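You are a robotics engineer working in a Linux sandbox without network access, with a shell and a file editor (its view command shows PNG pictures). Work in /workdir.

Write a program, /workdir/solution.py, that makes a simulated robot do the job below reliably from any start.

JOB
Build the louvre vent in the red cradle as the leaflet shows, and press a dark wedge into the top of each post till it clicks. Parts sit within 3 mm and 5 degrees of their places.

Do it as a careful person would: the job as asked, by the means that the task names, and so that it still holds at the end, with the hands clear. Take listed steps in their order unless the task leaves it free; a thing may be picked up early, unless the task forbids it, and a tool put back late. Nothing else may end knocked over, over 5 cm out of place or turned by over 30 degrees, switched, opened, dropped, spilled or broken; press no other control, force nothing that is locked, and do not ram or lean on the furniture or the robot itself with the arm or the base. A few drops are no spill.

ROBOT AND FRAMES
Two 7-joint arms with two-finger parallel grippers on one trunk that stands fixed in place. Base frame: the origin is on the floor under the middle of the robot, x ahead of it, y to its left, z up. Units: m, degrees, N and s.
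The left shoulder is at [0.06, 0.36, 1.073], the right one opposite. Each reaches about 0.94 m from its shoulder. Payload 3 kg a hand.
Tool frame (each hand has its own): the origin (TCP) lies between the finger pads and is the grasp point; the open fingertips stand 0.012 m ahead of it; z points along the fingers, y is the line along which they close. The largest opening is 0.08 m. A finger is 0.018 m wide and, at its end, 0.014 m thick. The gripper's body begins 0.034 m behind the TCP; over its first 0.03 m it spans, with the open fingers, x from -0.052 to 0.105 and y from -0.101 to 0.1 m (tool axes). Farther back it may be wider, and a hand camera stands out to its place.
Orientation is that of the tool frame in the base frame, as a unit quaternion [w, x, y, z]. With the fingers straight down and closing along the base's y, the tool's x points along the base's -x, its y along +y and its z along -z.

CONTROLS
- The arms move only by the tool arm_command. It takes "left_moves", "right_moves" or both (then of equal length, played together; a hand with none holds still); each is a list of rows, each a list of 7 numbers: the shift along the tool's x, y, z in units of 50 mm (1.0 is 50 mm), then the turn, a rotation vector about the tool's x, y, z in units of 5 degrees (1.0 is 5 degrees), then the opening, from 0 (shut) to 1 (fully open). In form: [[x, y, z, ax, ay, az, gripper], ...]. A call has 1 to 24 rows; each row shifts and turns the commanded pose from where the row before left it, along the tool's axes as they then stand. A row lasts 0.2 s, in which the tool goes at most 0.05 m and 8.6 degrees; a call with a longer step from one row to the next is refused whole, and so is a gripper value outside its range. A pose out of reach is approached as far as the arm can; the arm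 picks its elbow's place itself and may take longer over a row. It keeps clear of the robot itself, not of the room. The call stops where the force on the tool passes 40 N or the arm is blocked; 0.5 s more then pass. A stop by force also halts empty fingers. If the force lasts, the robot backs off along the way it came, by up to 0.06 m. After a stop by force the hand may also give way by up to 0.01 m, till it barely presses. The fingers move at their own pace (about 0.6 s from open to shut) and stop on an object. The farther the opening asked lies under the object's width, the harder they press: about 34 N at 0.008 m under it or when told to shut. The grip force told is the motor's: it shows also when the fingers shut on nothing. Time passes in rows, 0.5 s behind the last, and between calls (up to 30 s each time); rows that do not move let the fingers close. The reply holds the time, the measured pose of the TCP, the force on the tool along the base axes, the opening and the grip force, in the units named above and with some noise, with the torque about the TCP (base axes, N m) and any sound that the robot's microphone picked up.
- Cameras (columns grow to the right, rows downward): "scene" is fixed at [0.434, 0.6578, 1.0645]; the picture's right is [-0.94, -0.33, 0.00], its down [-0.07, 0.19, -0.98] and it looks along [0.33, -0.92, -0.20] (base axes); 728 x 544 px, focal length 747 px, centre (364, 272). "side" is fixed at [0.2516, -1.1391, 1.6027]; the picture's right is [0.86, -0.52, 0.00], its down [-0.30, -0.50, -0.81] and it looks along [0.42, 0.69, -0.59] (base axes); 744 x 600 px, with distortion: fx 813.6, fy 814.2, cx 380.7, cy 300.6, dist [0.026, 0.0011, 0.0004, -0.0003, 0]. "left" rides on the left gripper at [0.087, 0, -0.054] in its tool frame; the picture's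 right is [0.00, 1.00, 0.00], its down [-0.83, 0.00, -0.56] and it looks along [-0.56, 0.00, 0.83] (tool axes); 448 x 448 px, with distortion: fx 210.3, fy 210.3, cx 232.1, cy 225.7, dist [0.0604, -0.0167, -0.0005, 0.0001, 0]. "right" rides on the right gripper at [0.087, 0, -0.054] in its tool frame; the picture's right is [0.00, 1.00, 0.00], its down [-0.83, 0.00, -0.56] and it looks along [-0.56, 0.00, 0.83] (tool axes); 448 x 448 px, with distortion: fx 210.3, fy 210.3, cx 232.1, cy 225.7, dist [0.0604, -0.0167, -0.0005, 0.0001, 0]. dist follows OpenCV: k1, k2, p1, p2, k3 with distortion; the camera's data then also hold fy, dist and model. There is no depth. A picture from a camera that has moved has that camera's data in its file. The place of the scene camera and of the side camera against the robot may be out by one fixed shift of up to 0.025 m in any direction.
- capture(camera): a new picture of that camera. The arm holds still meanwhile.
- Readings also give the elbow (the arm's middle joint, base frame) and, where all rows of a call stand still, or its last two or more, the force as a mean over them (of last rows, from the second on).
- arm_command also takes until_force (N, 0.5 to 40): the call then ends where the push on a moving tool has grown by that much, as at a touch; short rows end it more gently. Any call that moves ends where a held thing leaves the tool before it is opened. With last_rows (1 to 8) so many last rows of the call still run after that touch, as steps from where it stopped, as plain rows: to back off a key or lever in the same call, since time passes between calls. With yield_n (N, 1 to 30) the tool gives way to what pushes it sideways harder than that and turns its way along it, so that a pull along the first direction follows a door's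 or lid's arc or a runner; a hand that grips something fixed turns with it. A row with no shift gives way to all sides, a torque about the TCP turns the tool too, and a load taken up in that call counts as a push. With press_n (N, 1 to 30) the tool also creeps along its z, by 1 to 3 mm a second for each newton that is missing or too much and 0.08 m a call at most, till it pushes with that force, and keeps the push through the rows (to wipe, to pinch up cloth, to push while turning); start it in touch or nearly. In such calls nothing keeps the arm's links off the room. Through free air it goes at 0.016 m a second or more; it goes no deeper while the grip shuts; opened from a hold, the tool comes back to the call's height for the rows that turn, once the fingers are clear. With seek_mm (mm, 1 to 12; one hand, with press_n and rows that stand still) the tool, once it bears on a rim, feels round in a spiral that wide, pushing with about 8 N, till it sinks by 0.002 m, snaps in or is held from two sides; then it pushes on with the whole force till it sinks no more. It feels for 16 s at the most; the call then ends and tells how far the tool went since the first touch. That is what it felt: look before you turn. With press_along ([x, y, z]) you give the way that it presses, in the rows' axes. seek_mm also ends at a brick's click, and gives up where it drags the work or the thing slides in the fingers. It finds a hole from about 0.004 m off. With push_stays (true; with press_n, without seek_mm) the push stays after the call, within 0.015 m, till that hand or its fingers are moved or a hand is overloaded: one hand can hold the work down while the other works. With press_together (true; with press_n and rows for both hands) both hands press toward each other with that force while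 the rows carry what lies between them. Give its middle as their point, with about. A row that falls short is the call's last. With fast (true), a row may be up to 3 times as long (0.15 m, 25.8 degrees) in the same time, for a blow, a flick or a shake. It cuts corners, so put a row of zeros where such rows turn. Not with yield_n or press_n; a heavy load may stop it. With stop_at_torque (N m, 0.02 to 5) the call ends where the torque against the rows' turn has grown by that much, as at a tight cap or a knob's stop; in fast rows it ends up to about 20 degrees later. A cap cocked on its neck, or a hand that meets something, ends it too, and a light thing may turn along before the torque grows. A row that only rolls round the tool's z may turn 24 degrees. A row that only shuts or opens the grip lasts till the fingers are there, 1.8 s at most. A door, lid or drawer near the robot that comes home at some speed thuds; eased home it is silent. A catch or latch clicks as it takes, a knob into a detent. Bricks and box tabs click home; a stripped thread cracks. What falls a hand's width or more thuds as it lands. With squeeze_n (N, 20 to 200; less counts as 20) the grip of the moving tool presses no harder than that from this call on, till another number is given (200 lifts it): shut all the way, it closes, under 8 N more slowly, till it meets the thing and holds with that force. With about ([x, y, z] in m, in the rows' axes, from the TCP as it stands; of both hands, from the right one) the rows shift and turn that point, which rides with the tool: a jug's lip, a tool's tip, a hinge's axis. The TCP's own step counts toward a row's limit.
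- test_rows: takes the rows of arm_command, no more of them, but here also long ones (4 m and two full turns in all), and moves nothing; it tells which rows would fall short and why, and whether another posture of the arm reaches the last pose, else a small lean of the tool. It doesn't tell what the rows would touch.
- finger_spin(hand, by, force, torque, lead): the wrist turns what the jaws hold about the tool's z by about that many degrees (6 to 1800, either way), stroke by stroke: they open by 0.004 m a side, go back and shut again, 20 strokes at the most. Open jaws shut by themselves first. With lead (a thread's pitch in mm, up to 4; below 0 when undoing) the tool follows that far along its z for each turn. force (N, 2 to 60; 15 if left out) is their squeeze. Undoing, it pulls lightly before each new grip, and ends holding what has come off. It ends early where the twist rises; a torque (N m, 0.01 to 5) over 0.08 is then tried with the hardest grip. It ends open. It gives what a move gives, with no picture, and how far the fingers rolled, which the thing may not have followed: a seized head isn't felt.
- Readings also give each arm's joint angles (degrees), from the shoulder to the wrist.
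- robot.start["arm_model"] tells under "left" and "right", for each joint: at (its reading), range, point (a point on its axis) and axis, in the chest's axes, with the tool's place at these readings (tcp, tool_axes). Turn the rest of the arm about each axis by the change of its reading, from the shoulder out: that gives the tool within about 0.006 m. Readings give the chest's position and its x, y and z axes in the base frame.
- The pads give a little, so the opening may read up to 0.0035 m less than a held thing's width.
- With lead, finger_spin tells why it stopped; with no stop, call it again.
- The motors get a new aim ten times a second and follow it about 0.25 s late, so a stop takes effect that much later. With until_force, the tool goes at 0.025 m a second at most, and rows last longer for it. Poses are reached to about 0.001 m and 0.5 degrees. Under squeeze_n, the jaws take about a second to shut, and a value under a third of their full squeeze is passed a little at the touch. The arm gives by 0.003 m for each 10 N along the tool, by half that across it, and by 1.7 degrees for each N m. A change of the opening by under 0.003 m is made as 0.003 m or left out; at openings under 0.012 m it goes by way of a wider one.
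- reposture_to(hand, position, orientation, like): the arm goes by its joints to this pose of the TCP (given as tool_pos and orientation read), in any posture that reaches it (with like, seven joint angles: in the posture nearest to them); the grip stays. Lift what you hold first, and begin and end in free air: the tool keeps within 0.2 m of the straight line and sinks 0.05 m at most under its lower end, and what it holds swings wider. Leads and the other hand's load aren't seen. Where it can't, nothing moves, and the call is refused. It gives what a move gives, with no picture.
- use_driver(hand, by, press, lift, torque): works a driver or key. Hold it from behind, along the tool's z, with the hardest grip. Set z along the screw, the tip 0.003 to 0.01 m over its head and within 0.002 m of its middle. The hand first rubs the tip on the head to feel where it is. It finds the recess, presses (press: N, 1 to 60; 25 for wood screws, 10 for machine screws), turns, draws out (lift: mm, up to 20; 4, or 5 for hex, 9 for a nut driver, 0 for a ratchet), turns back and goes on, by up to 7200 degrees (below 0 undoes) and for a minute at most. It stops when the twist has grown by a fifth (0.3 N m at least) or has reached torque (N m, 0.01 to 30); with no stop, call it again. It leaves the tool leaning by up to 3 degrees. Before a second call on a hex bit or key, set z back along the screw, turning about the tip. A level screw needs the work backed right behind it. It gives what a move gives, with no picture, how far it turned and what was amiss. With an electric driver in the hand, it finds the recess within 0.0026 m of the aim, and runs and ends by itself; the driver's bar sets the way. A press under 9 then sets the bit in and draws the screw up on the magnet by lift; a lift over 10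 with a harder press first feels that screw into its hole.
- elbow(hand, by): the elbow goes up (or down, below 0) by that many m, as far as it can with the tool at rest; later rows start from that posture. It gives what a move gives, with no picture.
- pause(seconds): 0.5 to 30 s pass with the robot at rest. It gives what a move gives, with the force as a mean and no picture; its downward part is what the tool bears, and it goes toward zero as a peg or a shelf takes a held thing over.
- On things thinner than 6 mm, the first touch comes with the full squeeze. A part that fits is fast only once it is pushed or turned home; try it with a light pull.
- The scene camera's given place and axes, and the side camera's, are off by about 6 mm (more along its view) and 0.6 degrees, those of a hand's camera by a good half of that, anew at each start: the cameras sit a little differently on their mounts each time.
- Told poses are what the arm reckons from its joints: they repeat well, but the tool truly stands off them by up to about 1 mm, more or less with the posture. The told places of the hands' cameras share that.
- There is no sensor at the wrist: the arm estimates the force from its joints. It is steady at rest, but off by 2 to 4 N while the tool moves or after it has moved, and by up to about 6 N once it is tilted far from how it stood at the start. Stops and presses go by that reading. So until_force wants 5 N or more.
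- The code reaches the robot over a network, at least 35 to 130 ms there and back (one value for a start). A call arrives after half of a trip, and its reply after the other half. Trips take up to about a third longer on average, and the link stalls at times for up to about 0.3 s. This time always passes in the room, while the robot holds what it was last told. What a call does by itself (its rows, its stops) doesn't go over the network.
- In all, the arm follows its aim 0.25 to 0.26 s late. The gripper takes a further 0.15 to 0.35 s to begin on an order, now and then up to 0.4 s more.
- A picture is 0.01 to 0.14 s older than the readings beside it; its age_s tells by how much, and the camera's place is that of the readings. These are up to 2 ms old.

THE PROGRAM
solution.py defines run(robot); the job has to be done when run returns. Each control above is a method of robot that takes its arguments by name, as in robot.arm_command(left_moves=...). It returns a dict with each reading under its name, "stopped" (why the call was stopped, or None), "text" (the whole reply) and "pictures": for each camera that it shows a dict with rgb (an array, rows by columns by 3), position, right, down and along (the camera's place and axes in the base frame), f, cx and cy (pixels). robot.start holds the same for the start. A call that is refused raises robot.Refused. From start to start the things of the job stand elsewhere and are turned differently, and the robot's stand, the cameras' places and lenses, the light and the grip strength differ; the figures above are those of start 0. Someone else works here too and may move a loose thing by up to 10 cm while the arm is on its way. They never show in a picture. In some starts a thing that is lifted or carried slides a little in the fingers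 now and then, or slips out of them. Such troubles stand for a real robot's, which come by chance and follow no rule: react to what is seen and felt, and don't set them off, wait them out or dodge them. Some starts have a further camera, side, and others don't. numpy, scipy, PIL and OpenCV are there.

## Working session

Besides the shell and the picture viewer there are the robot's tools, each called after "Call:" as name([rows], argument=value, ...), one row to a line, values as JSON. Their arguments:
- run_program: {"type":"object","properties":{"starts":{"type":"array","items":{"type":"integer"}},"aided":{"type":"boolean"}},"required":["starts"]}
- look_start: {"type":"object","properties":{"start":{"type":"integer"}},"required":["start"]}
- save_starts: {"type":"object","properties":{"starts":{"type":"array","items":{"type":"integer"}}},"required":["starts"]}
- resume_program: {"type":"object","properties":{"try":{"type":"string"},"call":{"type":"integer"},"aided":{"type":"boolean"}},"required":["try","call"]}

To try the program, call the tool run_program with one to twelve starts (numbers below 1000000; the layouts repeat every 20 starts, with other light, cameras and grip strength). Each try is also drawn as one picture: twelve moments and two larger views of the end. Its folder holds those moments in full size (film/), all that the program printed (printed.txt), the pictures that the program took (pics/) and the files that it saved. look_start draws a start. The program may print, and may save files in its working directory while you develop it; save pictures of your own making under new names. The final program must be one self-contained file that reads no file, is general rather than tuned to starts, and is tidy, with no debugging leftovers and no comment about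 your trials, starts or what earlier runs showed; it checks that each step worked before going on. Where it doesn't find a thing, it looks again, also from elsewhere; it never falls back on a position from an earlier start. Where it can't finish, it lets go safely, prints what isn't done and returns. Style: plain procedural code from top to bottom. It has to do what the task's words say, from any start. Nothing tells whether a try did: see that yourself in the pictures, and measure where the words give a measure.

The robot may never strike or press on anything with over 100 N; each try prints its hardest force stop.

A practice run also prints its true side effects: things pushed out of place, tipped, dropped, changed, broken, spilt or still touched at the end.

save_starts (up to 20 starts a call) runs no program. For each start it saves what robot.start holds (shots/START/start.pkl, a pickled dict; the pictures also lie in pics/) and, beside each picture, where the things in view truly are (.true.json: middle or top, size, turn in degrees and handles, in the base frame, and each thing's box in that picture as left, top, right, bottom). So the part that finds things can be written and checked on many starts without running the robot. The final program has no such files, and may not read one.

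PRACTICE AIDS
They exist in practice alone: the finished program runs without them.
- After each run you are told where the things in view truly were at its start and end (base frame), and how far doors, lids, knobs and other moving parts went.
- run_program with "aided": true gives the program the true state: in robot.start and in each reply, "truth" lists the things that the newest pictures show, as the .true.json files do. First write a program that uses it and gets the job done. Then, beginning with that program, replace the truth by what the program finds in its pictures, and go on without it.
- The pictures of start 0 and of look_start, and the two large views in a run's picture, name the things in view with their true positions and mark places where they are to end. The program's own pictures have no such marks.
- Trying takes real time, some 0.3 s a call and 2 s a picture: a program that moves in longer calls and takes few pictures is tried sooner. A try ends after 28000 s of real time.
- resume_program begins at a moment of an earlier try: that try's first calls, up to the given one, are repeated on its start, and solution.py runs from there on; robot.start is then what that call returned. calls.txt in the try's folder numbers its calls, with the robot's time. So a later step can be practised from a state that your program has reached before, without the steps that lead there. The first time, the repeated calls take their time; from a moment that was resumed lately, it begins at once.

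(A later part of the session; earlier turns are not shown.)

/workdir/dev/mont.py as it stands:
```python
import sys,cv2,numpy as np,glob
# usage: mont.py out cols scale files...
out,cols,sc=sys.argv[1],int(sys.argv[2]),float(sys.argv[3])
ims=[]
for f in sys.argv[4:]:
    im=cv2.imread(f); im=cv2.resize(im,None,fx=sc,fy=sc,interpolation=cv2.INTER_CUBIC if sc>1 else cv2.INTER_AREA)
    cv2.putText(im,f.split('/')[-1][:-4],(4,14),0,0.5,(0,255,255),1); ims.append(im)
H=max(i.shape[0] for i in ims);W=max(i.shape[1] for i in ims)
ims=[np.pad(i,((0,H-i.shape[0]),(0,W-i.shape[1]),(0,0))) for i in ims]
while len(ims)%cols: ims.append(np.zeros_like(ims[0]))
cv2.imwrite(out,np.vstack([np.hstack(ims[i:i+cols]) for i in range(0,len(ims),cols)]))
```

Call:
run_program(starts=[306,314,319,310,317,302,303,309])

```text
start 306: the program ran to its end; ended at 474 s after 219 calls; force stops 0; side effects: none; picture: runs/032_start306/film.png
truly, at the start (base frame, m): red vent cradle middle [0.75, -0.058, 0.755], turned -173.0 degrees; dark bottom rail middle [0.721, -0.321, 0.762], turned 13.0 degrees; light top rail middle [0.769, -0.448, 0.759], turned -8.0 degrees; pale slat middle [0.781, 0.302, 0.804], turned -46.0 degrees; pale slat middle [0.78, 0.258, 0.804], turned -46.0 degrees; pale slat middle [0.78, 0.214, 0.804], turned -46.0 degrees; pale slat middle [0.779, 0.17, 0.804], turned -46.0 degrees; pale slat middle [0.778, 0.126, 0.804], turned -46.0 degrees; tenoned post middle [0.701, 0.306, 0.812], turned -91.0 degrees; tenoned post middle [0.698, 0.126, 0.812], turned -91.0 degrees; dark wedge middle [0.7, 0.241, 0.773], turned -91.0 degrees; dark wedge middle [0.699, 0.191, 0.773], turned -91.0 degrees; slat rack middle [0.74, 0.215, 0.754],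 turned -91.0 degrees; orange work shirt middle [0.723, 0.58, 0.751], its own corners (two of the hem, then the upper outer ends) [[0.881, 0.625, 0.748], [0.881, 0.533, 0.75], [0.778, 0.48, 0.75], [0.778, 0.68, 0.75]], the middle of its top edge [0.906, 0.58, 0.742], 29% lying open
truly, at the end (base frame, m): red vent cradle middle [0.75, -0.058, 0.755], turned -173.0 degrees; dark bottom rail middle [0.75, -0.058, 0.773], turned 7.0 degrees; light top rail middle [0.769, -0.448, 0.759], turned -8.0 degrees; pale slat middle [0.817, -0.05, 0.825], turned -128.0 degrees; pale slat middle [0.784, -0.054, 0.825], turned 52.0 degrees; pale slat middle [0.716, -0.063, 0.825], turned -128.0 degrees; pale slat middle [0.75, -0.058, 0.825], turned 52.0 degrees; pale slat middle [0.867, 0.056, 0.743], turned -68.0 degrees; tenoned post middle [0.701, 0.305, 0.812], turned -91.0 degrees; tenoned post middle [0.698, 0.125, 0.812], turned -91.0 degrees; dark wedge middle [0.7, 0.24, 0.773], turned -91.0 degrees; dark wedge middle [0.699, 0.19, 0.773], turned -91.0 degrees; orange work shirt middle [0.723, 0.58, 0.751], its own corners (two of the hem, then the upper outer ends) [[0.881, 0.625, 0.748], [0.881, 0.533, 0.75], [0.778, 0.48, 0.75], [0.778, 0.68, 0.75]], the middle of its top edge [0.906, 0.58, 0.742], 29% lying open
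truly, parts that move: brown spares carton right bottom flap turns from 90 (shut) to 0 (open) degrees: -0 at the start, -0 to -0 on the way, -0 at the end; brown spares carton left bottom flap turns from 90 (shut) to 0 (open) degrees: 0 at the start, 0 to 0 on the way, 0 at the end; brown spares carton front bottom flap turns from 90 (shut) to 0 (open) degrees: 0 at the start, 0 to 0 on the way, 0 at the end
the slat has slipped out of the fingers
the slat has slipped out of the fingers
no arm can bring the slat to its seat
no arm can bring the slat to its seat
no arm can bring the slat to its seat
no arm can bring the slat to its seat
no arm can bring the slat to its seat
no arm can bring the slat to its seat
no arm can bring the slat to its seat
no arm can bring the slat to its seat
no arm can bring the slat to its seat
Not done, because the slat does not come to sit: slat on bottom rail, post on bottom rail, top rail on bottom rail, wedge on top rail

start 314: the program ran to its end; ended at 466 s after 230 calls; force stops 0; side effects: none; picture: runs/032_start314/film.png
truly, at the start (base frame, m): red vent cradle middle [0.776, -0.124, 0.755], turned 167.0 degrees; dark bottom rail middle [0.781, -0.373, 0.762], turned -14.0 degrees; light top rail middle [0.76, -0.454, 0.759], turned -14.0 degrees; pale slat middle [0.769, 0.296, 0.804], turned -48.0 degrees; pale slat middle [0.766, 0.252, 0.804], turned -48.0 degrees; pale slat middle [0.764, 0.208, 0.804], turned -48.0 degrees; pale slat middle [0.762, 0.164, 0.804], turned -48.0 degrees; pale slat middle [0.759, 0.12, 0.804], turned -48.0 degrees; tenoned post middle [0.689, 0.302, 0.812], turned -93.0 degrees; tenoned post middle [0.679, 0.122, 0.812], turned -93.0 degrees; dark wedge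 middle [0.685, 0.237, 0.773], turned -93.0 degrees; dark wedge middle [0.683, 0.187, 0.773], turned -93.0 degrees; slat rack middle [0.724, 0.21, 0.754], turned -93.0 degrees; vent rail board middle [0.771, -0.414, 0.744], turned -104.0 degrees
truly, at the end (base frame, m): red vent cradle middle [0.776, -0.124, 0.755], turned 167.0 degrees; dark bottom rail middle [0.776, -0.124, 0.773], turned -13.0 degrees; light top rail middle [0.776, -0.124, 0.876], turned -13.0 degrees; pale slat middle [0.743, -0.116, 0.825], turned 32.0 degrees; pale slat middle [0.776, -0.124, 0.825], turned 32.0 degrees; pale slat middle [0.71, -0.109, 0.825], turned 32.0 degrees; pale slat middle [0.809, -0.132, 0.825], turned -148.0 degrees; pale slat middle [0.842, -0.14, 0.825], turned -148.0 degrees; tenoned post middle [0.666, -0.098, 0.829], turned -13.0 degrees; tenoned post middle [0.886, -0.151, 0.829], turned 167.0 degrees; dark wedge middle [0.666, -0.098, 0.892], turned -13.0 degrees; dark wedge middle [0.886, -0.151, 0.892], turned 166.0 degrees; orange work shirt middle [0.723, 0.58, 0.751], its own corners (two of the hem, then the upper outer ends) [[0.88, 0.626, 0.748], [0.88, 0.534, 0.75], [0.778, 0.48, 0.75], [0.778, 0.681, 0.75]], the middle of its top edge [0.906, 0.58, 0.742], 29% lying open
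the wedge has slipped out of the fingers
The vent is built.

start 319: the program ran to its end; ended at 479 s after 249 calls; force stops 0; side effects: none; picture: runs/032_start319/film.png
truly, at the start (base frame, m): red vent cradle middle [0.736, -0.228, 0.755], turned 65.0 degrees; dark bottom rail middle [0.779, -0.474, 0.762], turned -5.0 degrees; light top rail middle [0.772, -0.558, 0.759], turned -5.0 degrees; pale slat middle [0.765, 0.201, 0.804], turned -47.0 degrees; pale slat middle [0.764, 0.157, 0.804], turned -47.0 degrees; pale slat middle [0.762, 0.113, 0.804], turned -47.0 degrees; pale slat middle [0.761, 0.069, 0.804], turned -47.0 degrees; pale slat middle [0.759, 0.025, 0.804], turned -47.0 degrees; tenoned post middle [0.685, 0.206, 0.812], turned -92.0 degrees; tenoned post middle [0.679, 0.026, 0.812], turned -92.0 degrees; dark wedge middle [0.683, 0.141, 0.773], turned -92.0 degrees; dark wedge middle [0.681, 0.091, 0.773], turned -92.0 degrees; slat rack middle [0.722, 0.115, 0.754], turned -92.0 degrees
truly, at the end (base frame, m): red vent cradle middle [0.736, -0.228, 0.755], turned 65.0 degrees; dark bottom rail middle [0.736, -0.229, 0.773], turned 65.0 degrees; light top rail middle [0.736, -0.229, 0.876], turned 65.0 degrees; pale slat middle [0.721, -0.259, 0.825], turned -70.0 degrees; pale slat middle [0.736, -0.228, 0.825], turned -70.0 degrees; pale slat middle [0.75, -0.198, 0.825], turned -70.0 degrees; pale slat middle [0.765, -0.167, 0.825], turned 110.0 degrees; pale slat middle [0.707, -0.29, 0.825], turned -70.0 degrees; tenoned post middle [0.784, -0.126, 0.829], turned -115.0 degrees; tenoned post middle [0.688, -0.331, 0.829], turned -115.0 degrees; dark wedge middle [0.784, -0.126, 0.892], turned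 -115.0 degrees; dark wedge middle [0.688, -0.331, 0.892], turned -115.0 degrees; orange work shirt middle [0.723, 0.48, 0.751], its own corners (two of the hem, then the upper outer ends) [[0.88, 0.525, 0.748], [0.881, 0.433, 0.75], [0.778, 0.38, 0.75], [0.778, 0.58, 0.75]], the middle of its top edge [0.906, 0.48, 0.742], 29% lying open
the bottom rail has slipped out of the fingers
the post has slipped out of the fingers
The vent is built.

start 310: the program ran to its end; ended at 536 s after 275 calls; force stops 0; side effects: none; picture: runs/032_start310/film.png
truly, at the start (base frame, m): red vent cradle middle [0.746, -0.191, 0.755], turned 47.0 degrees; dark bottom rail middle [0.747, -0.416, 0.762], turned 173.0 degrees; light top rail middle [0.854, -0.533, 0.759], turned 170.0 degrees; pale slat middle [0.753, 0.265, 0.804], turned -43.0 degrees; pale slat middle [0.754, 0.221, 0.804], turned -43.0 degrees; pale slat middle [0.755, 0.177, 0.804], turned -43.0 degrees; pale slat middle [0.757, 0.133, 0.804], turned -43.0 degrees; pale slat middle [0.758, 0.089, 0.804], turned -43.0 degrees; tenoned post middle [0.655, 0.4, 0.765], turned 82.0 degrees; tenoned post middle [0.678, 0.084, 0.812], turned -88.0 degrees; dark wedge middle [0.675, 0.199, 0.773], turned -88.0 degrees; dark wedge middle [0.676, 0.149, 0.773], turned -88.0 degrees; slat rack middle [0.715, 0.175, 0.754], turned -88.0 degrees
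truly, at the end (base frame, m): red vent cradle middle [0.746, -0.191, 0.755], turned 47.0 degrees; dark bottom rail middle [0.746, -0.191, 0.773], turned -133.0 degrees; light top rail middle [0.746, -0.191, 0.876], turned -133.0 degrees; pale slat middle [0.723, -0.216, 0.825], turned 92.0 degrees; pale slat middle [0.792, -0.141, 0.825], turned -88.0 degrees; pale slat middle [0.699, -0.241, 0.825], turned 92.0 degrees; pale slat middle [0.769, -0.166, 0.825], turned -88.0 degrees; pale slat middle [0.746, -0.191, 0.825], turned -88.0 degrees; tenoned post middle [0.822, -0.108, 0.829], turned -133.0 degrees; tenoned post middle [0.669, -0.274, 0.829], turned -133.0 degrees; dark wedge middle [0.822, -0.108, 0.892], turned -133.0 degrees; dark wedge middle [0.669, -0.274, 0.892], turned -133.0 degrees; orange work shirt middle [0.723, 0.531, 0.751], its own corners (two of the hem, then the upper outer ends) [[0.881, 0.575, 0.749], [0.88, 0.483, 0.75], [0.777, 0.43, 0.75], [0.778, 0.63, 0.75]], the middle of its top edge [0.906, 0.53, 0.742], 28% lying open
the bottom rail has slipped out of the fingers
the post has slipped out of the fingers
The vent is built.

start 317: the program ran to its end; ended at 591 s after 262 calls; force stops 0; side effects: lv slat0 on the floor; picture: runs/032_start317/film.png
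truly, at the start (base frame, m): red vent cradle middle [0.756, -0.121, 0.755], turned 102.0 degrees; dark bottom rail middle [0.814, -0.422, 0.762], turned -18.0 degrees; light top rail middle [0.741, -0.474, 0.759], turned 163.0 degrees; pale slat middle [0.775, 0.292, 0.804], turned -48.0 degrees; pale slat middle [0.772, 0.248, 0.804], turned -48.0 degrees; pale slat middle [0.77, 0.204, 0.804], turned -48.0 degrees; pale slat middle [0.768, 0.16, 0.804], turned -48.0 degrees; pale slat middle [0.765, 0.116, 0.804], turned -48.0 degrees; tenoned post middle [0.587, 0.303, 0.753], turned 26.0 degrees; tenoned post middle [0.685, 0.118, 0.812], turned -93.0 degrees; dark wedge middle [0.691, 0.233, 0.773], turned -93.0 degrees; dark wedge middle [0.689, 0.183, 0.773], turned -93.0 degrees; slat rack middle [0.73, 0.206, 0.754], turned -93.0 degrees
truly, at the end (base frame, m): red vent cradle middle [0.756, -0.121, 0.755], turned 102.0 degrees; dark bottom rail middle [0.756, -0.121, 0.773], turned 102.0 degrees; light top rail middle [0.741, -0.474, 0.759], turned 163.0 degrees; pale slat middle [0.515, 0.637, 0.003], turned 67.0 degrees; pale slat middle [0.772, 0.248, 0.804], turned -48.0 degrees; pale slat middle [0.77, 0.204, 0.804], turned -48.0 degrees; pale slat middle [0.767, 0.16, 0.804], turned -48.0 degrees; pale slat middle [0.648, -0.067, 0.743], turned -170.0 degrees; tenoned post middle [0.587, 0.303, 0.753], turned 26.0 degrees; tenoned post middle [0.685, 0.118, 0.812], turned -93.0 degrees; dark wedge middle [0.691, 0.233, 0.773], turned -93.0 degrees; dark wedge middle [0.688, 0.183, 0.773], turned -93.0 degrees; orange work shirt middle [0.723, 0.58, 0.75], its own corners (two of the hem, then the upper outer ends) [[0.881, 0.625, 0.748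], [0.881, 0.533, 0.75], [0.778, 0.48, 0.75], [0.778, 0.68, 0.75]], the middle of its top edge [0.906, 0.58, 0.742], 29% lying open
the slat has slipped out of the fingers
the slat has slipped out of the fingers
the slat has slipped out of the fingers
the fingers did not get hold of the slat
the fingers did not get hold of the slat
the fingers did not get hold of the slat
the fingers did not get hold of the slat
the fingers did not get hold of the slat
the fingers did not get hold of the slat
the slat is not where it was
no arm can bring the slat to its seat
Not done, because the slat does not come to sit: slat on bottom rail, post on bottom rail, top rail on bottom rail, wedge on top rail

start 302: the program ran to its end; ended at 546 s after 262 calls; force stops 0; side effects: none; picture: runs/032_start302/film.png
truly, at the start (base frame, m): red vent cradle middle [0.708, -0.182, 0.755], turned 111.0 degrees; dark bottom rail middle [0.709, -0.426, 0.762], turned 179.0 degrees; light top rail middle [0.712, -0.539, 0.759], turned -164.0 degrees; pale slat middle [0.779, 0.253, 0.804], turned -49.0 degrees; pale slat middle [0.776, 0.209, 0.804], turned -49.0 degrees; pale slat middle [0.773, 0.165, 0.804], turned -49.0 degrees; pale slat middle [0.769, 0.122, 0.804], turned -49.0 degrees; pale slat middle [0.766, 0.078, 0.804], turned -49.0 degrees; tenoned post middle [0.699, 0.261, 0.812], turned -94.0 degrees; tenoned post middle [0.686, 0.081, 0.812], turned -94.0 degrees; dark wedge middle [0.695, 0.196, 0.773], turned -94.0 degrees; dark wedge middle [0.691, 0.146, 0.773], turned -94.0 degrees; slat rack middle [0.733, 0.168, 0.754], turned -94.0 degrees; vent rail board middle [0.736, -0.462, 0.744], turned -93.0 degrees; orange work shirt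 middle [0.723, 0.53, 0.751], its own corners (two of the hem, then the upper outer ends) [[0.881, 0.575, 0.748], [0.881, 0.483, 0.75], [0.778, 0.43, 0.75], [0.778, 0.63, 0.75]], the middle of its top edge [0.906, 0.53, 0.742], 29% lying open
truly, at the end (base frame, m): red vent cradle middle [0.708, -0.182, 0.755], turned 111.0 degrees; dark bottom rail middle [0.708, -0.182, 0.773], turned 111.0 degrees; light top rail middle [0.708, -0.182, 0.876], turned 111.0 degrees; pale slat middle [0.708, -0.182, 0.825], turned -24.0 degrees; pale slat middle [0.696, -0.15, 0.825], turned 156.0 degrees; pale slat middle [0.683, -0.119, 0.825], turned -24.0 degrees; pale slat middle [0.72, -0.214, 0.825], turned 156.0 degrees; pale slat middle [0.733, -0.246, 0.825], turned -24.0 degrees; tenoned post middle [0.667, -0.077, 0.829], turned -69.0 degrees; tenoned post middle [0.749, -0.288, 0.829], turned 111.0 degrees; dark wedge middle [0.667, -0.077, 0.892], turned -69.0 degrees; dark wedge middle [0.749, -0.288, 0.892], turned 111.0 degrees; vent rail board middle [0.736, -0.462, 0.744], turned -93.0 degrees; orange work shirt middle [0.723, 0.53, 0.751], its own corners (two of the hem, then the upper outer ends) [[0.881, 0.575, 0.748], [0.881, 0.483, 0.75], [0.778, 0.43, 0.75], [0.778, 0.63, 0.75]], the middle of its top edge [0.906, 0.53, 0.742], 29% lying open
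the slat has slipped out of the fingers
The vent is built.

start 303: the program ran to its end; ended at 518 s after 247 calls; force stops 0; side effects: none; picture: runs/032_start303/film.png
truly, at the start (base frame, m): red vent cradle middle [0.789, -0.163, 0.755], turned -28.0 degrees; dark bottom rail middle [0.814, -0.498, 0.762], turned -8.0 degrees; light top rail middle [0.802, -0.581, 0.759], turned -8.0 degrees; pale slat middle [0.81, 0.213, 0.804], turned -45.0 degrees; pale slat middle [0.81, 0.169, 0.804], turned -45.0 degrees; pale slat middle [0.81, 0.125, 0.804], turned -45.0 degrees; pale slat middle [0.81, 0.081, 0.804], turned -45.0 degrees; pale slat middle [0.81, 0.037, 0.804], turned -45.0 degrees; tenoned post middle [0.826, 0.33, 0.762], turned -92.0 degrees; tenoned post middle [0.73, 0.035, 0.812], turned -90.0 degrees; dark wedge middle [0.73, 0.15, 0.773], turned -90.0 degrees; dark wedge middle [0.73, 0.1, 0.773], turned -90.0 degrees; slat rack middle [0.77, 0.125, 0.754], turned -90.0 degrees; orange work shirt middle [0.773, 0.481, 0.75], its own corners (two of the hem, then the upper outer ends) [[0.93, 0.526, 0.749], [0.931, 0.436, 0.749], [0.828, 0.383, 0.749], [0.828, 0.581, 0.75]], the middle of its top edge [0.956, 0.481, 0.742], 29% lying open
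truly, at the end (base frame, m): red vent cradle middle [0.789, -0.163, 0.755], turned -28.0 degrees; dark bottom rail middle [0.789, -0.163, 0.773], turned -28.0 degrees; light top rail middle [0.802, -0.581, 0.759], turned -8.0 degrees; pale slat middle [0.789, -0.163, 0.825], turned 17.0 degrees; pale slat middle [0.849, -0.195, 0.825], turned -163.0 degrees; pale slat middle [0.759, -0.148, 0.825], turned -163.0 degrees; pale slat middle [0.864, 0.211, 0.762], turned -41.0 degrees; pale slat middle [0.819, -0.179, 0.825], turned -163.0 degrees; tenoned post middle [0.826, 0.33, 0.762], turned -92.0 degrees; tenoned post middle [0.73, 0.035, 0.812], turned -90.0 degrees; dark wedge middle [0.73, 0.15, 0.773], turned -90.0 degrees; dark wedge middle [0.73, 0.1, 0.773], turned -90.0 degrees
truly, parts that move: brown spares carton back bottom flap turns from 90 (shut) to 0 (open) degrees: 0 at the start, 0 to 0 on the way, 0 at the end
the slat has slipped out of the fingers
no arm can bring the slat to its seat
no arm can bring the slat to its seat
no arm can bring the slat to its seat
no arm can bring the slat to its seat
no arm can bring the slat to its seat
no arm can bring the slat to its seat
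no arm can bring the slat to its seat
no arm can bring the slat to its seat
no arm can bring the slat to its seat
no arm can bring the slat to its seat
Not done, because the slat does not come to sit: slat on bottom rail, post on bottom rail, top rail on bottom rail, wedge on top rail

start 309: the program ran to its end; ended at 509 s after 255 calls; force stops 0; side effects: none; picture: runs/032_start309/film.png
truly, at the start (base frame, m): red vent cradle middle [0.717, -0.081, 0.755], turned -85.0 degrees; dark bottom rail middle [0.76, -0.319, 0.76], turned 16.0 degrees; light top rail middle [0.727, -0.464, 0.759], turned -20.0 degrees; pale slat middle [0.774, 0.311, 0.804], turned -47.0 degrees; pale slat middle [0.772, 0.267, 0.804], turned -47.0 degrees; pale slat middle [0.771, 0.223, 0.804], turned -47.0 degrees; pale slat middle [0.769, 0.179, 0.804], turned -47.0 degrees; pale slat middle [0.767, 0.135, 0.804], turned -47.0 degrees; tenoned post middle [0.694, 0.316, 0.812], turned -92.0 degrees; tenoned post middle [0.687, 0.136, 0.812], turned -92.0 degrees; dark wedge middle [0.692, 0.251, 0.773], turned -92.0 degrees; dark wedge middle [0.69, 0.201, 0.773], turned -92.0 degrees; slat rack middle [0.731, 0.224, 0.754], turned -92.0 degrees; orange work shirt middle [0.723, 0.58, 0.751], its own corners (two of the hem, then the upper outer ends) [[0.88, 0.626, 0.748], [0.88, 0.534, 0.75], [0.778, 0.48, 0.75], [0.778, 0.681, 0.75]], the middle of its top edge [0.906, 0.58, 0.742], 29% lying open; vent rail board middle [0.724, -0.413, 0.744], turned -87.0 degrees
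truly, at the end (base frame, m): red vent cradle middle [0.717, -0.081, 0.755], turned -85.0 degrees; dark bottom rail middle [0.717, -0.081, 0.773], turned 95.0 degrees; light top rail middle [0.717, -0.081, 0.876], turned 95.0 degrees; pale slat middle [0.723, -0.149, 0.825], turned -40.0 degrees; pale slat middle [0.717, -0.081, 0.825], turned 140.0 degrees; pale slat middle [0.711, -0.013, 0.825], turned -40.0 degrees; pale slat middle [0.714, -0.047, 0.825], turned -40.0 degrees; pale slat middle [0.72, -0.115, 0.825], turned -40.0 degrees; tenoned post middle [0.707, 0.032, 0.829], turned -85.0 degrees; tenoned post middle [0.727, -0.193, 0.829], turned -85.0 degrees; dark wedge middle [0.727, -0.193, 0.892], turned -85.0 degrees; dark wedge middle [0.707, 0.032, 0.892], turned -85.0 degrees; vent rail board middle [0.724, -0.413, 0.744], turned -87.0 degrees; orange work shirt middle [0.723, 0.58, 0.751], its own corners (two of the hem, then the upper outer ends) [[0.88, 0.626, 0.748], [0.88, 0.534, 0.75], [0.778, 0.48, 0.75], [0.778, 0.681, 0.75]], the middle of its top edge [0.906, 0.58, 0.742], 29% lying open
truly, parts that move: brown spares carton right bottom flap turns from 90 (shut) to 0 (open) degrees: -0 at the start, -0 to -0 on the way, -0 at the end
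the slat has slipped out of the fingers
the post has slipped out of the fingers
the top rail has slipped out of the fingers
The vent is built.
```

```bash
cd /workdir; for r in 306 303 317; do echo == $r; awk '/TESTDROP|slipped/{f=1} f' runs/032_start$r/log.txt | grep -E "PICK|INSERT|SETDOWN|SLIDE|>>>|confirm" | cut -c1-175 | head -32; done
```

```text
== 306
>>> TESTDROP ['slat 5'] [0.7962, 0.0386, 0.9933]
>>> the slat has slipped out of the fingers
     confirm 0.91 [0.9173 0.0758 0.7418|78.2 -52.9 -52.5]
PICK 59 t=126 slat 1 left w40 lean -28 x0 z104 [0.7815 0.3019 0.7473|-0.1 -0.1 -46.2]
INSERT 65 t=141 slat 1 ('bottom rail', 4)
PICK 74 t=155 slat 2 left w40 lean -20 x0 z104 [0.7793 0.2587 0.7474|0.0 -0.1 -46.6]
INSERT 80 t=169 slat 2 ('bottom rail', 3)
PICK 89 t=183 slat 4 left w40 lean -12 x0 z104 [0.7769 0.1694 0.7477|-0.1 0.2 -46.3]
INSERT 95 t=196 slat 4 ('bottom rail', 2)
PICK 106 t=230 slat 3 left w40 lean -12 x0 z104 [0.7782 0.2136 0.7476|-0.2 0.3 -46.2]
INSERT 112 t=242 slat 3 ('bottom rail', 1)
>>> TESTDROP ['slat 3'] [0.7497, 0.0862, 1.0017]
>>> the slat has slipped out of the fingers
     confirm 0.78 [0.8506 0.0497 0.7559|57.5 -82.7 -60.7]
SLIDE 119 slat 3 left [0.7727 0.0226 0.7564|127.0 115.1 -13.4] [0.7843 0.0388 0.7564|127.0 115.1 -13.4]
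     confirm 0.92 [0.8538 0.0602 0.7511|65.5 -76.9 -69.5]
>>> no arm can bring the slat to its seat
     confirm 0.94 [0.8547 0.0596 0.7501|66.2 -76.0 -70.5]
>>> no arm can bring the slat to its seat
     confirm 0.92 [0.8543 0.0604 0.7506|65.7 -76.8 -69.4]
>>> no arm can bring the slat to its seat
     confirm 0.93 [0.8544 0.0596 0.7501|66.5 -75.6 -71.5]
>>> no arm can bring the slat to its seat
     confirm 0.93 [0.8550 0.0596 0.7496|67.0 -75.6 -71.4]
>>> no arm can bring the slat to its seat
     confirm 0.92 [0.8552 0.0594 0.7489|62.3 -78.5 -67.0]
>>> no arm can bring the slat to its seat
     confirm 0.92 [0.8553 0.0595 0.7489|65.6 -76.1 -70.3]
>>> no arm can bring the slat to its seat
     confirm 0.93 [0.7457 0.0707 0.7471|69.1 65.6 63.3]
SLIDE 169 slat 3 left [0.7258 0.0727 0.7581|133.6 120.7 0.0] [0.7457 0.0707 0.7581|133.6 120.7 0.0]
     confirm 0.91 [0.8673 0.0607 0.7511|65.9 -75.8 -69.6]
== 303
>>> TESTDROP ['slat 4'] [0.7997, 0.1702, 1.0022]
>>> the slat has slipped out of the fingers
     confirm 0.91 [0.8955 0.2551 0.7504|77.5 -12.3 -45.8]
>>> no arm can bring the slat to its seat
     confirm 0.84 [0.8956 0.2542 0.7502|77.6 -13.0 -44.9]
>>> no arm can bring the slat to its seat
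     confirm 0.76 [0.8508 0.1605 0.7431|-65.6 -97.9 -114.7]
>>> no arm can bring the slat to its seat
     confirm 0.92 [0.8347 0.1679 0.7736|59.6 118.9 104.6]
>>> no arm can bring the slat to its seat
     confirm 0.91 [0.8970 0.2550 0.7488|78.1 -12.3 -45.1]
>>> no arm can bring the slat to its seat
     confirm 0.91 [0.8352 0.1670 0.7734|59.1 118.9 106.1]
>>> no arm can bring the slat to its seat
     confirm 0.92 [0.8957 0.2552 0.7501|78.1 -12.2 -45.2]
>>> no arm can bring the slat to its seat
     confirm 0.78 [0.8387 0.1676 0.7596|-73.0 -89.4 -111.7]
>>> no arm can bring the slat to its seat
     confirm 0.90 [0.8979 0.2545 0.7476|75.3 -13.9 -47.0]
>>> no arm can bring the slat to its seat
     confirm 0.84 [0.8520 0.1509 0.7548|-53.0 -113.7 -124.3]
>>> no arm can bring the slat to its seat
>>> Not done, because the slat does not come to sit: slat on bottom rail, post on bottom rail, top rail on bottom rail, wedge on top rail
== 317
>>> TESTDROP ['slat 5'] [0.7499, -0.0892, 0.9957]
>>> the slat has slipped out of the fingers
     confirm 0.97 [0.6163 -0.0571 0.7517|81.8 26.8 54.7]
PICK 45 t=107 slat 5 left w40 lean -90 x0 z45 [0.6163 -0.0571 0.7517|81.8 26.8 54.7]
>>> the slat has slipped out of the fingers
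     confirm 1.00 [0.6594 -0.1219 0.7428|11.1 -121.7 -122.1]
PICK 66 t=153 slat 1 left w6 lean -36 x0 z105 [0.7756 0.2922 0.7487|-0.1 -0.1 -48.1]
INSERT 72 t=168 slat 1 ('bottom rail', 4)
>>> TESTDROP ['slat 1'] [0.7745, 0.2488, 0.9974]
>>> the slat has slipped out of the fingers
     confirm 0.59 [0.6374 -0.0160 0.7487|89.7 7.7 7.6]
     confirm 0.64 [0.6561 -0.1222 0.7508|9.3 -122.7 -121.1]
PICK 92 t=222 slat 1 left w40 lean 90 x0 z25 [0.6561 -0.1222 0.7508|9.3 -122.7 -121.1]
PICK 97 t=235 slat 1 left w40 lean -90 x0 z45 [0.6356 0.0191 0.7616|86.5 8.1 9.1]
SLIDE 99 slat 1 right [0.6614 -0.1378 0.7637|13.8 -151.4 3.4] [0.6523 -0.0887 0.7637|13.8 -151.4 3.4]
     confirm 0.85 [0.6566 -0.1222 0.7495|11.1 -122.4 -122.2]
PICK 110 t=273 slat 1 left w40 lean 90 x0 z25 [0.6566 -0.1222 0.7495|11.1 -122.4 -122.2]
>>> the fingers did not get hold of the slat
     confirm 0.78 [0.6570 -0.1199 0.7497|11.3 -122.0 -121.5]
PICK 129 t=311 slat 1 left w40 lean -90 x0 z60 [0.6369 -0.0118 0.7492|89.5 8.2 8.3]
>>> the fingers did not get hold of the slat
     confirm 0.77 [0.6378 -0.0095 0.7493|89.8 8.3 8.0]
PICK 147 t=347 slat 1 right w40 lean -90 x0 z8 [0.6575 -0.1177 0.7490|10.8 -121.7 -121.9]
>>> the fingers did not get hold of the slat
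     confirm 0.80 [0.6573 -0.1189 0.7492|11.3 -121.9 -121.7]
PICK 165 t=381 slat 1 left w40 lean -75 x0 z64 [0.6372 -0.0107 0.7491|89.7 8.2 8.3]
>>> the fingers did not get hold of the slat
     confirm 0.85 [0.6561 -0.1178 0.7483|10.7 -121.6 -121.9]
PICK 183 t=416 slat 1 right w40 lean -90 x0 z25 [0.6561 -0.1178 0.7483|10.7 -121.6 -121.9]
>>> the fingers did not get hold of the slat
     confirm 0.76 [0.6371 -0.0117 0.7490|89.7 8.3 7.9]
PICK 201 t=453 slat 1 left w40 lean 90 x0 z8 [0.6567 -0.1199 0.7490|10.7 -121.9 -121.7]
```

```bash
cd /workdir; f(){ ls runs/032_start$1/v*.jpg | awk -v n=$2 '{k=substr($0,length($0)-6,3)+0; if(k>=n && !d){print; d=1}}'; }; python3 dev/mont.py /tmp/m.jpg 3 0.55 $(f 306 116) $(f 306 128) $(f 303 85) $(f 317 42) $(f 317 108) $(f 317 126); awk '/PICK 45 /{f=1} /PICK 66 /{f=0} f' runs/032_start317/log.txt | cut -c1-170 | head -40
```

```text
PICK 45 t=107 slat 5 left w40 lean -90 x0 z45 [0.6163 -0.0571 0.7517|81.8 26.8 54.7]
    travel 46 right [ 0.47 -0.45  1.08] q [1.9, -23.3, -13.2, 140.9, -5.9, 61.9, -7.6] est [  0.395  61.668 -12.507]
    travel 47 left [ 0.648 -0.086  0.918] q [28.5, 40.5, 14.6, 85.2, -32.4, 51.7, 21.8] est [ 0.626 48.885 15.518]
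   look 48 left t=116 faint 18
     fit slat 5      0.86 (e0.88 c0.85 L404) d [-0.2  2.3  0.7] mm [-0.1 -0.2  0.2] deg
     discover slat 5 left 0.90 [0.6171 -0.0554 0.7511|80.2 27.3 54.1]
   look 50 left t=119 faint 13
     fit slat 5      0.93 (e0.94 c0.95 L594) d [ 0.3 -1.5 -1.4] mm [ 3.  -2.8  0.9] deg
    follow 52 left err [-1.5 -1.3  7.5] [-0.  0.  0.] F [-1.5 -1.4  0.2] o 0.0618 TOUCH
    fingers left 0 -> 0.0387 43.8 [ 0.  -1.7  0.5]
    travel 56 left [0.627 0.011 1.036] q [9.2, 24.4, 26.6, 93.1, -11.8, 65.3, -36.3] est [  0.603  64.587 -43.347]
      HEARD thud
>>> the slat has slipped out of the fingers
FIND 59 slat 5
    travel 60 left [0.47 0.45 1.08] q [-45.3, -26.5, 30.1, 140.8, 14.8, 63.1, -24.6] est [  0.393  61.469 -12.472]
    travel 62 right [ 0.591 -0.003  0.951] q [24.4, 23.5, 10.3, 105.1, -5.3, 51.9, 37.1] est [ 0.56  51.889 33.778]
   look 63 right t=142 faint 20
     fit cradle      0.82 (e0.88 c0.54 L1930) d [-0.2 -0.4  0.5] mm [-0.   0.1 -0. ] deg
     fit rack        0.80 (e0.81 c0.92 L1469) d [0.6 1.3 0.1] mm [ 0.1 -0.1 -0. ] deg
     discover slat 5 right 0.90 [0.6590 -0.1228 0.7428|10.6 -122.2 -122.2]
     fit slat 5      0.22 (e0.55 c0.08 L47) d [ 0.  -0.3 -0.4] mm [3.  0.3 0.1] deg
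     fit slat 5      0.18 (e0.51 c0.17 L17) d [-0. -0. -0.] mm [ 0. -0.  0.] deg
     locate slat 5 0.90 None
    travel 64 right [ 0.47 -0.45  1.08] q [-0.1, -23.1, -11.2, 141.1, -5.1, 61.8, -8.1] est [  0.394  61.6   -12.211]
    follow 65 left err [-0.8 -1.1  1.5] [-0.1  0.2  0. ] F [ 0.6 -2.1  1.8] o 0.0801 
    travel 65 left [0.61  0.061 0.95 ] q [17.7, 21.2, 11.8, 108.6, -5.3, 51.0, 7.1] est [ 0.545 50.81   3.517]
   look 66 left t=153 faint 22
     fit cradle      0.76 (e0.80 c0.56 L1415) d [ 2.4 -1.1 -0.2] mm [0.  0.1 0.6] deg
     fit rack        0.81 (e0.81 c0.89 L1817) d [-1.4 -2.5 -0.3] mm [ 0.1 -0.   0.6] deg
     fit slat 5      0.88 (e0.91 c0.85 L276) d [ 0.2  1.2 -0.1] mm [0.2 0.  0.7] deg
     confirm 1.00 [0.6594 -0.1219 0.7428|11.1 -121.7 -122.1]
```

View /tmp/m.jpg

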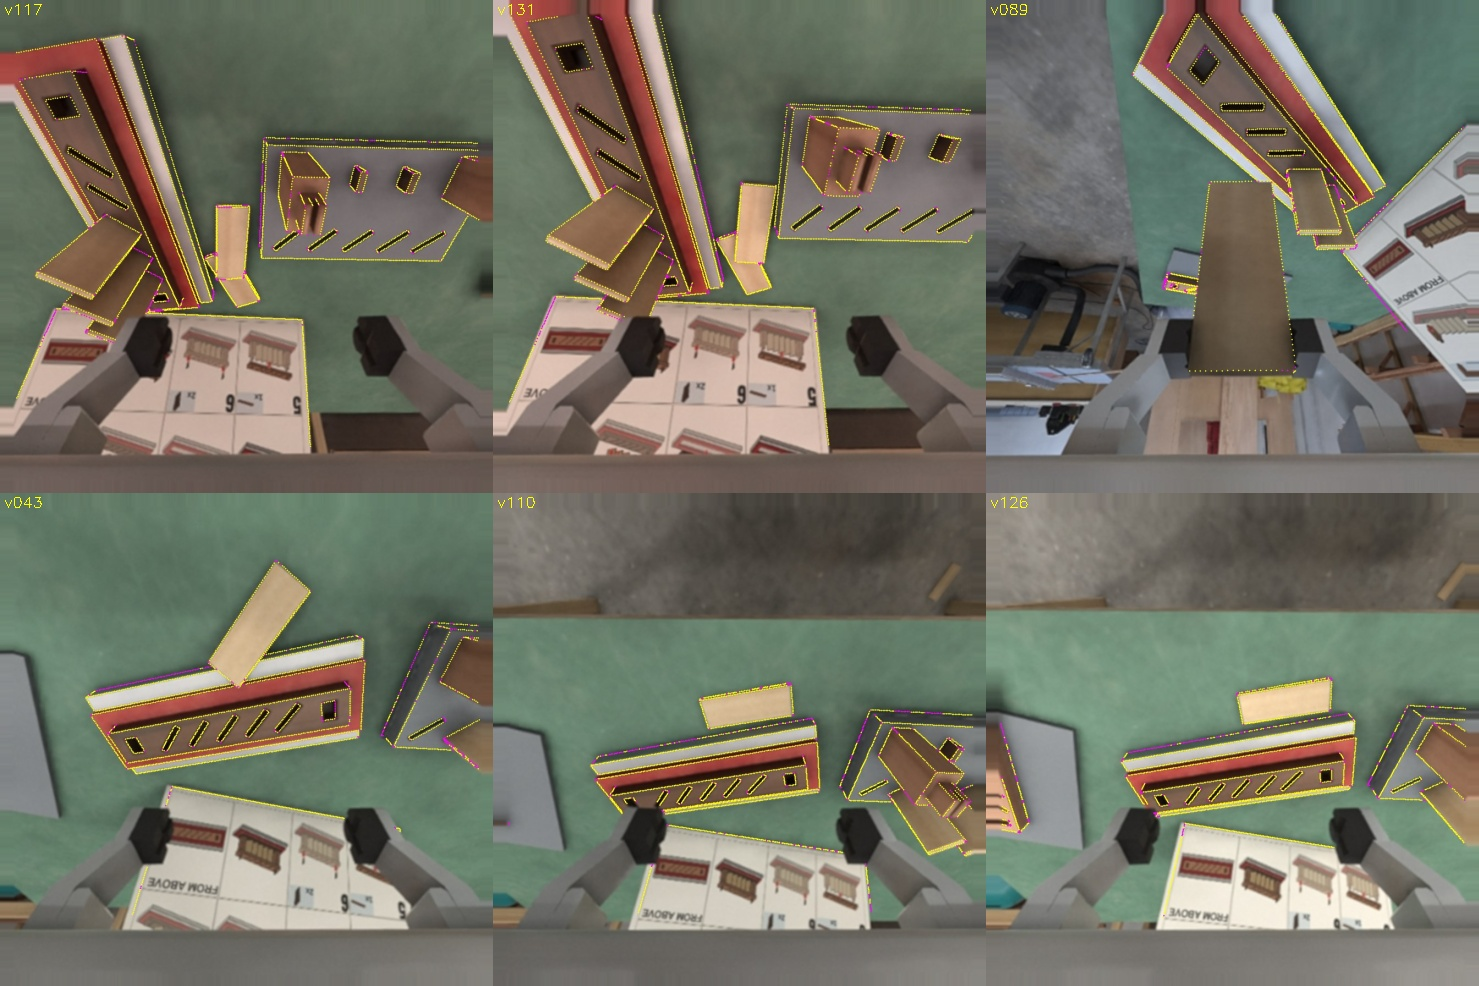

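```bash
cd /workdir; n=0; for d in runs/0*_start*; do [ -f $d/log.txt ] || continue; grep -q -E "TESTDROP|TESTFLIP" $d/log.txt && continue; grep -q "FIND.*cradle" $d/log.txt || continue; n=$((n+1)); s=$(grep -o -E "the [a-z ]+ has slipped" $d/log.txt | sed 's/the //; s/ has slipped//' | tr '\n' ','); [ -n "$s" ] && echo "$(basename $d) $s $(grep -c 'vent is built' $d/log.txt) $(grep -c SLIDE $d/log.txt)"; done | tail -32; ls -d runs/0*_start* | wc -l; grep -l SLIDE runs/*/log.txt | tr '\n' ' '
```

```text
010_start36 top rail, 1 0
011_start20 slat,slat, 0 0
011_start24 wedge, 0 0
011_start26 post, 1 0
011_start35 slat,slat, 0 0
014_start20 slat, 1 0
014_start35 slat, 1 0
014_start39 slat,wedge,wedge, 1 0
016_start58 slat, 0 0
017_start43 slat,post, 1 0
017_start48 post, 1 0
017_start49 bottom rail,slat, 0 0
017_start63 slat,slat, 1 0
019_start44 post, 1 0
021_start208 slat, 0 0
021_start210 top rail, 1 0
021_start215 slat, 1 0
021_start217 top rail, 1 0
031_start296 top rail, 1 0
119
runs/018_start49/log.txt runs/019_start57/log.txt runs/020_start49/log.txt runs/027_start228/log.txt runs/028_start230/log.txt runs/028_start234/log.txt runs/028_start241/log.txt runs/029_start261/log.txt runs/032_start306/log.txt runs/032_start317/log.txt 
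```

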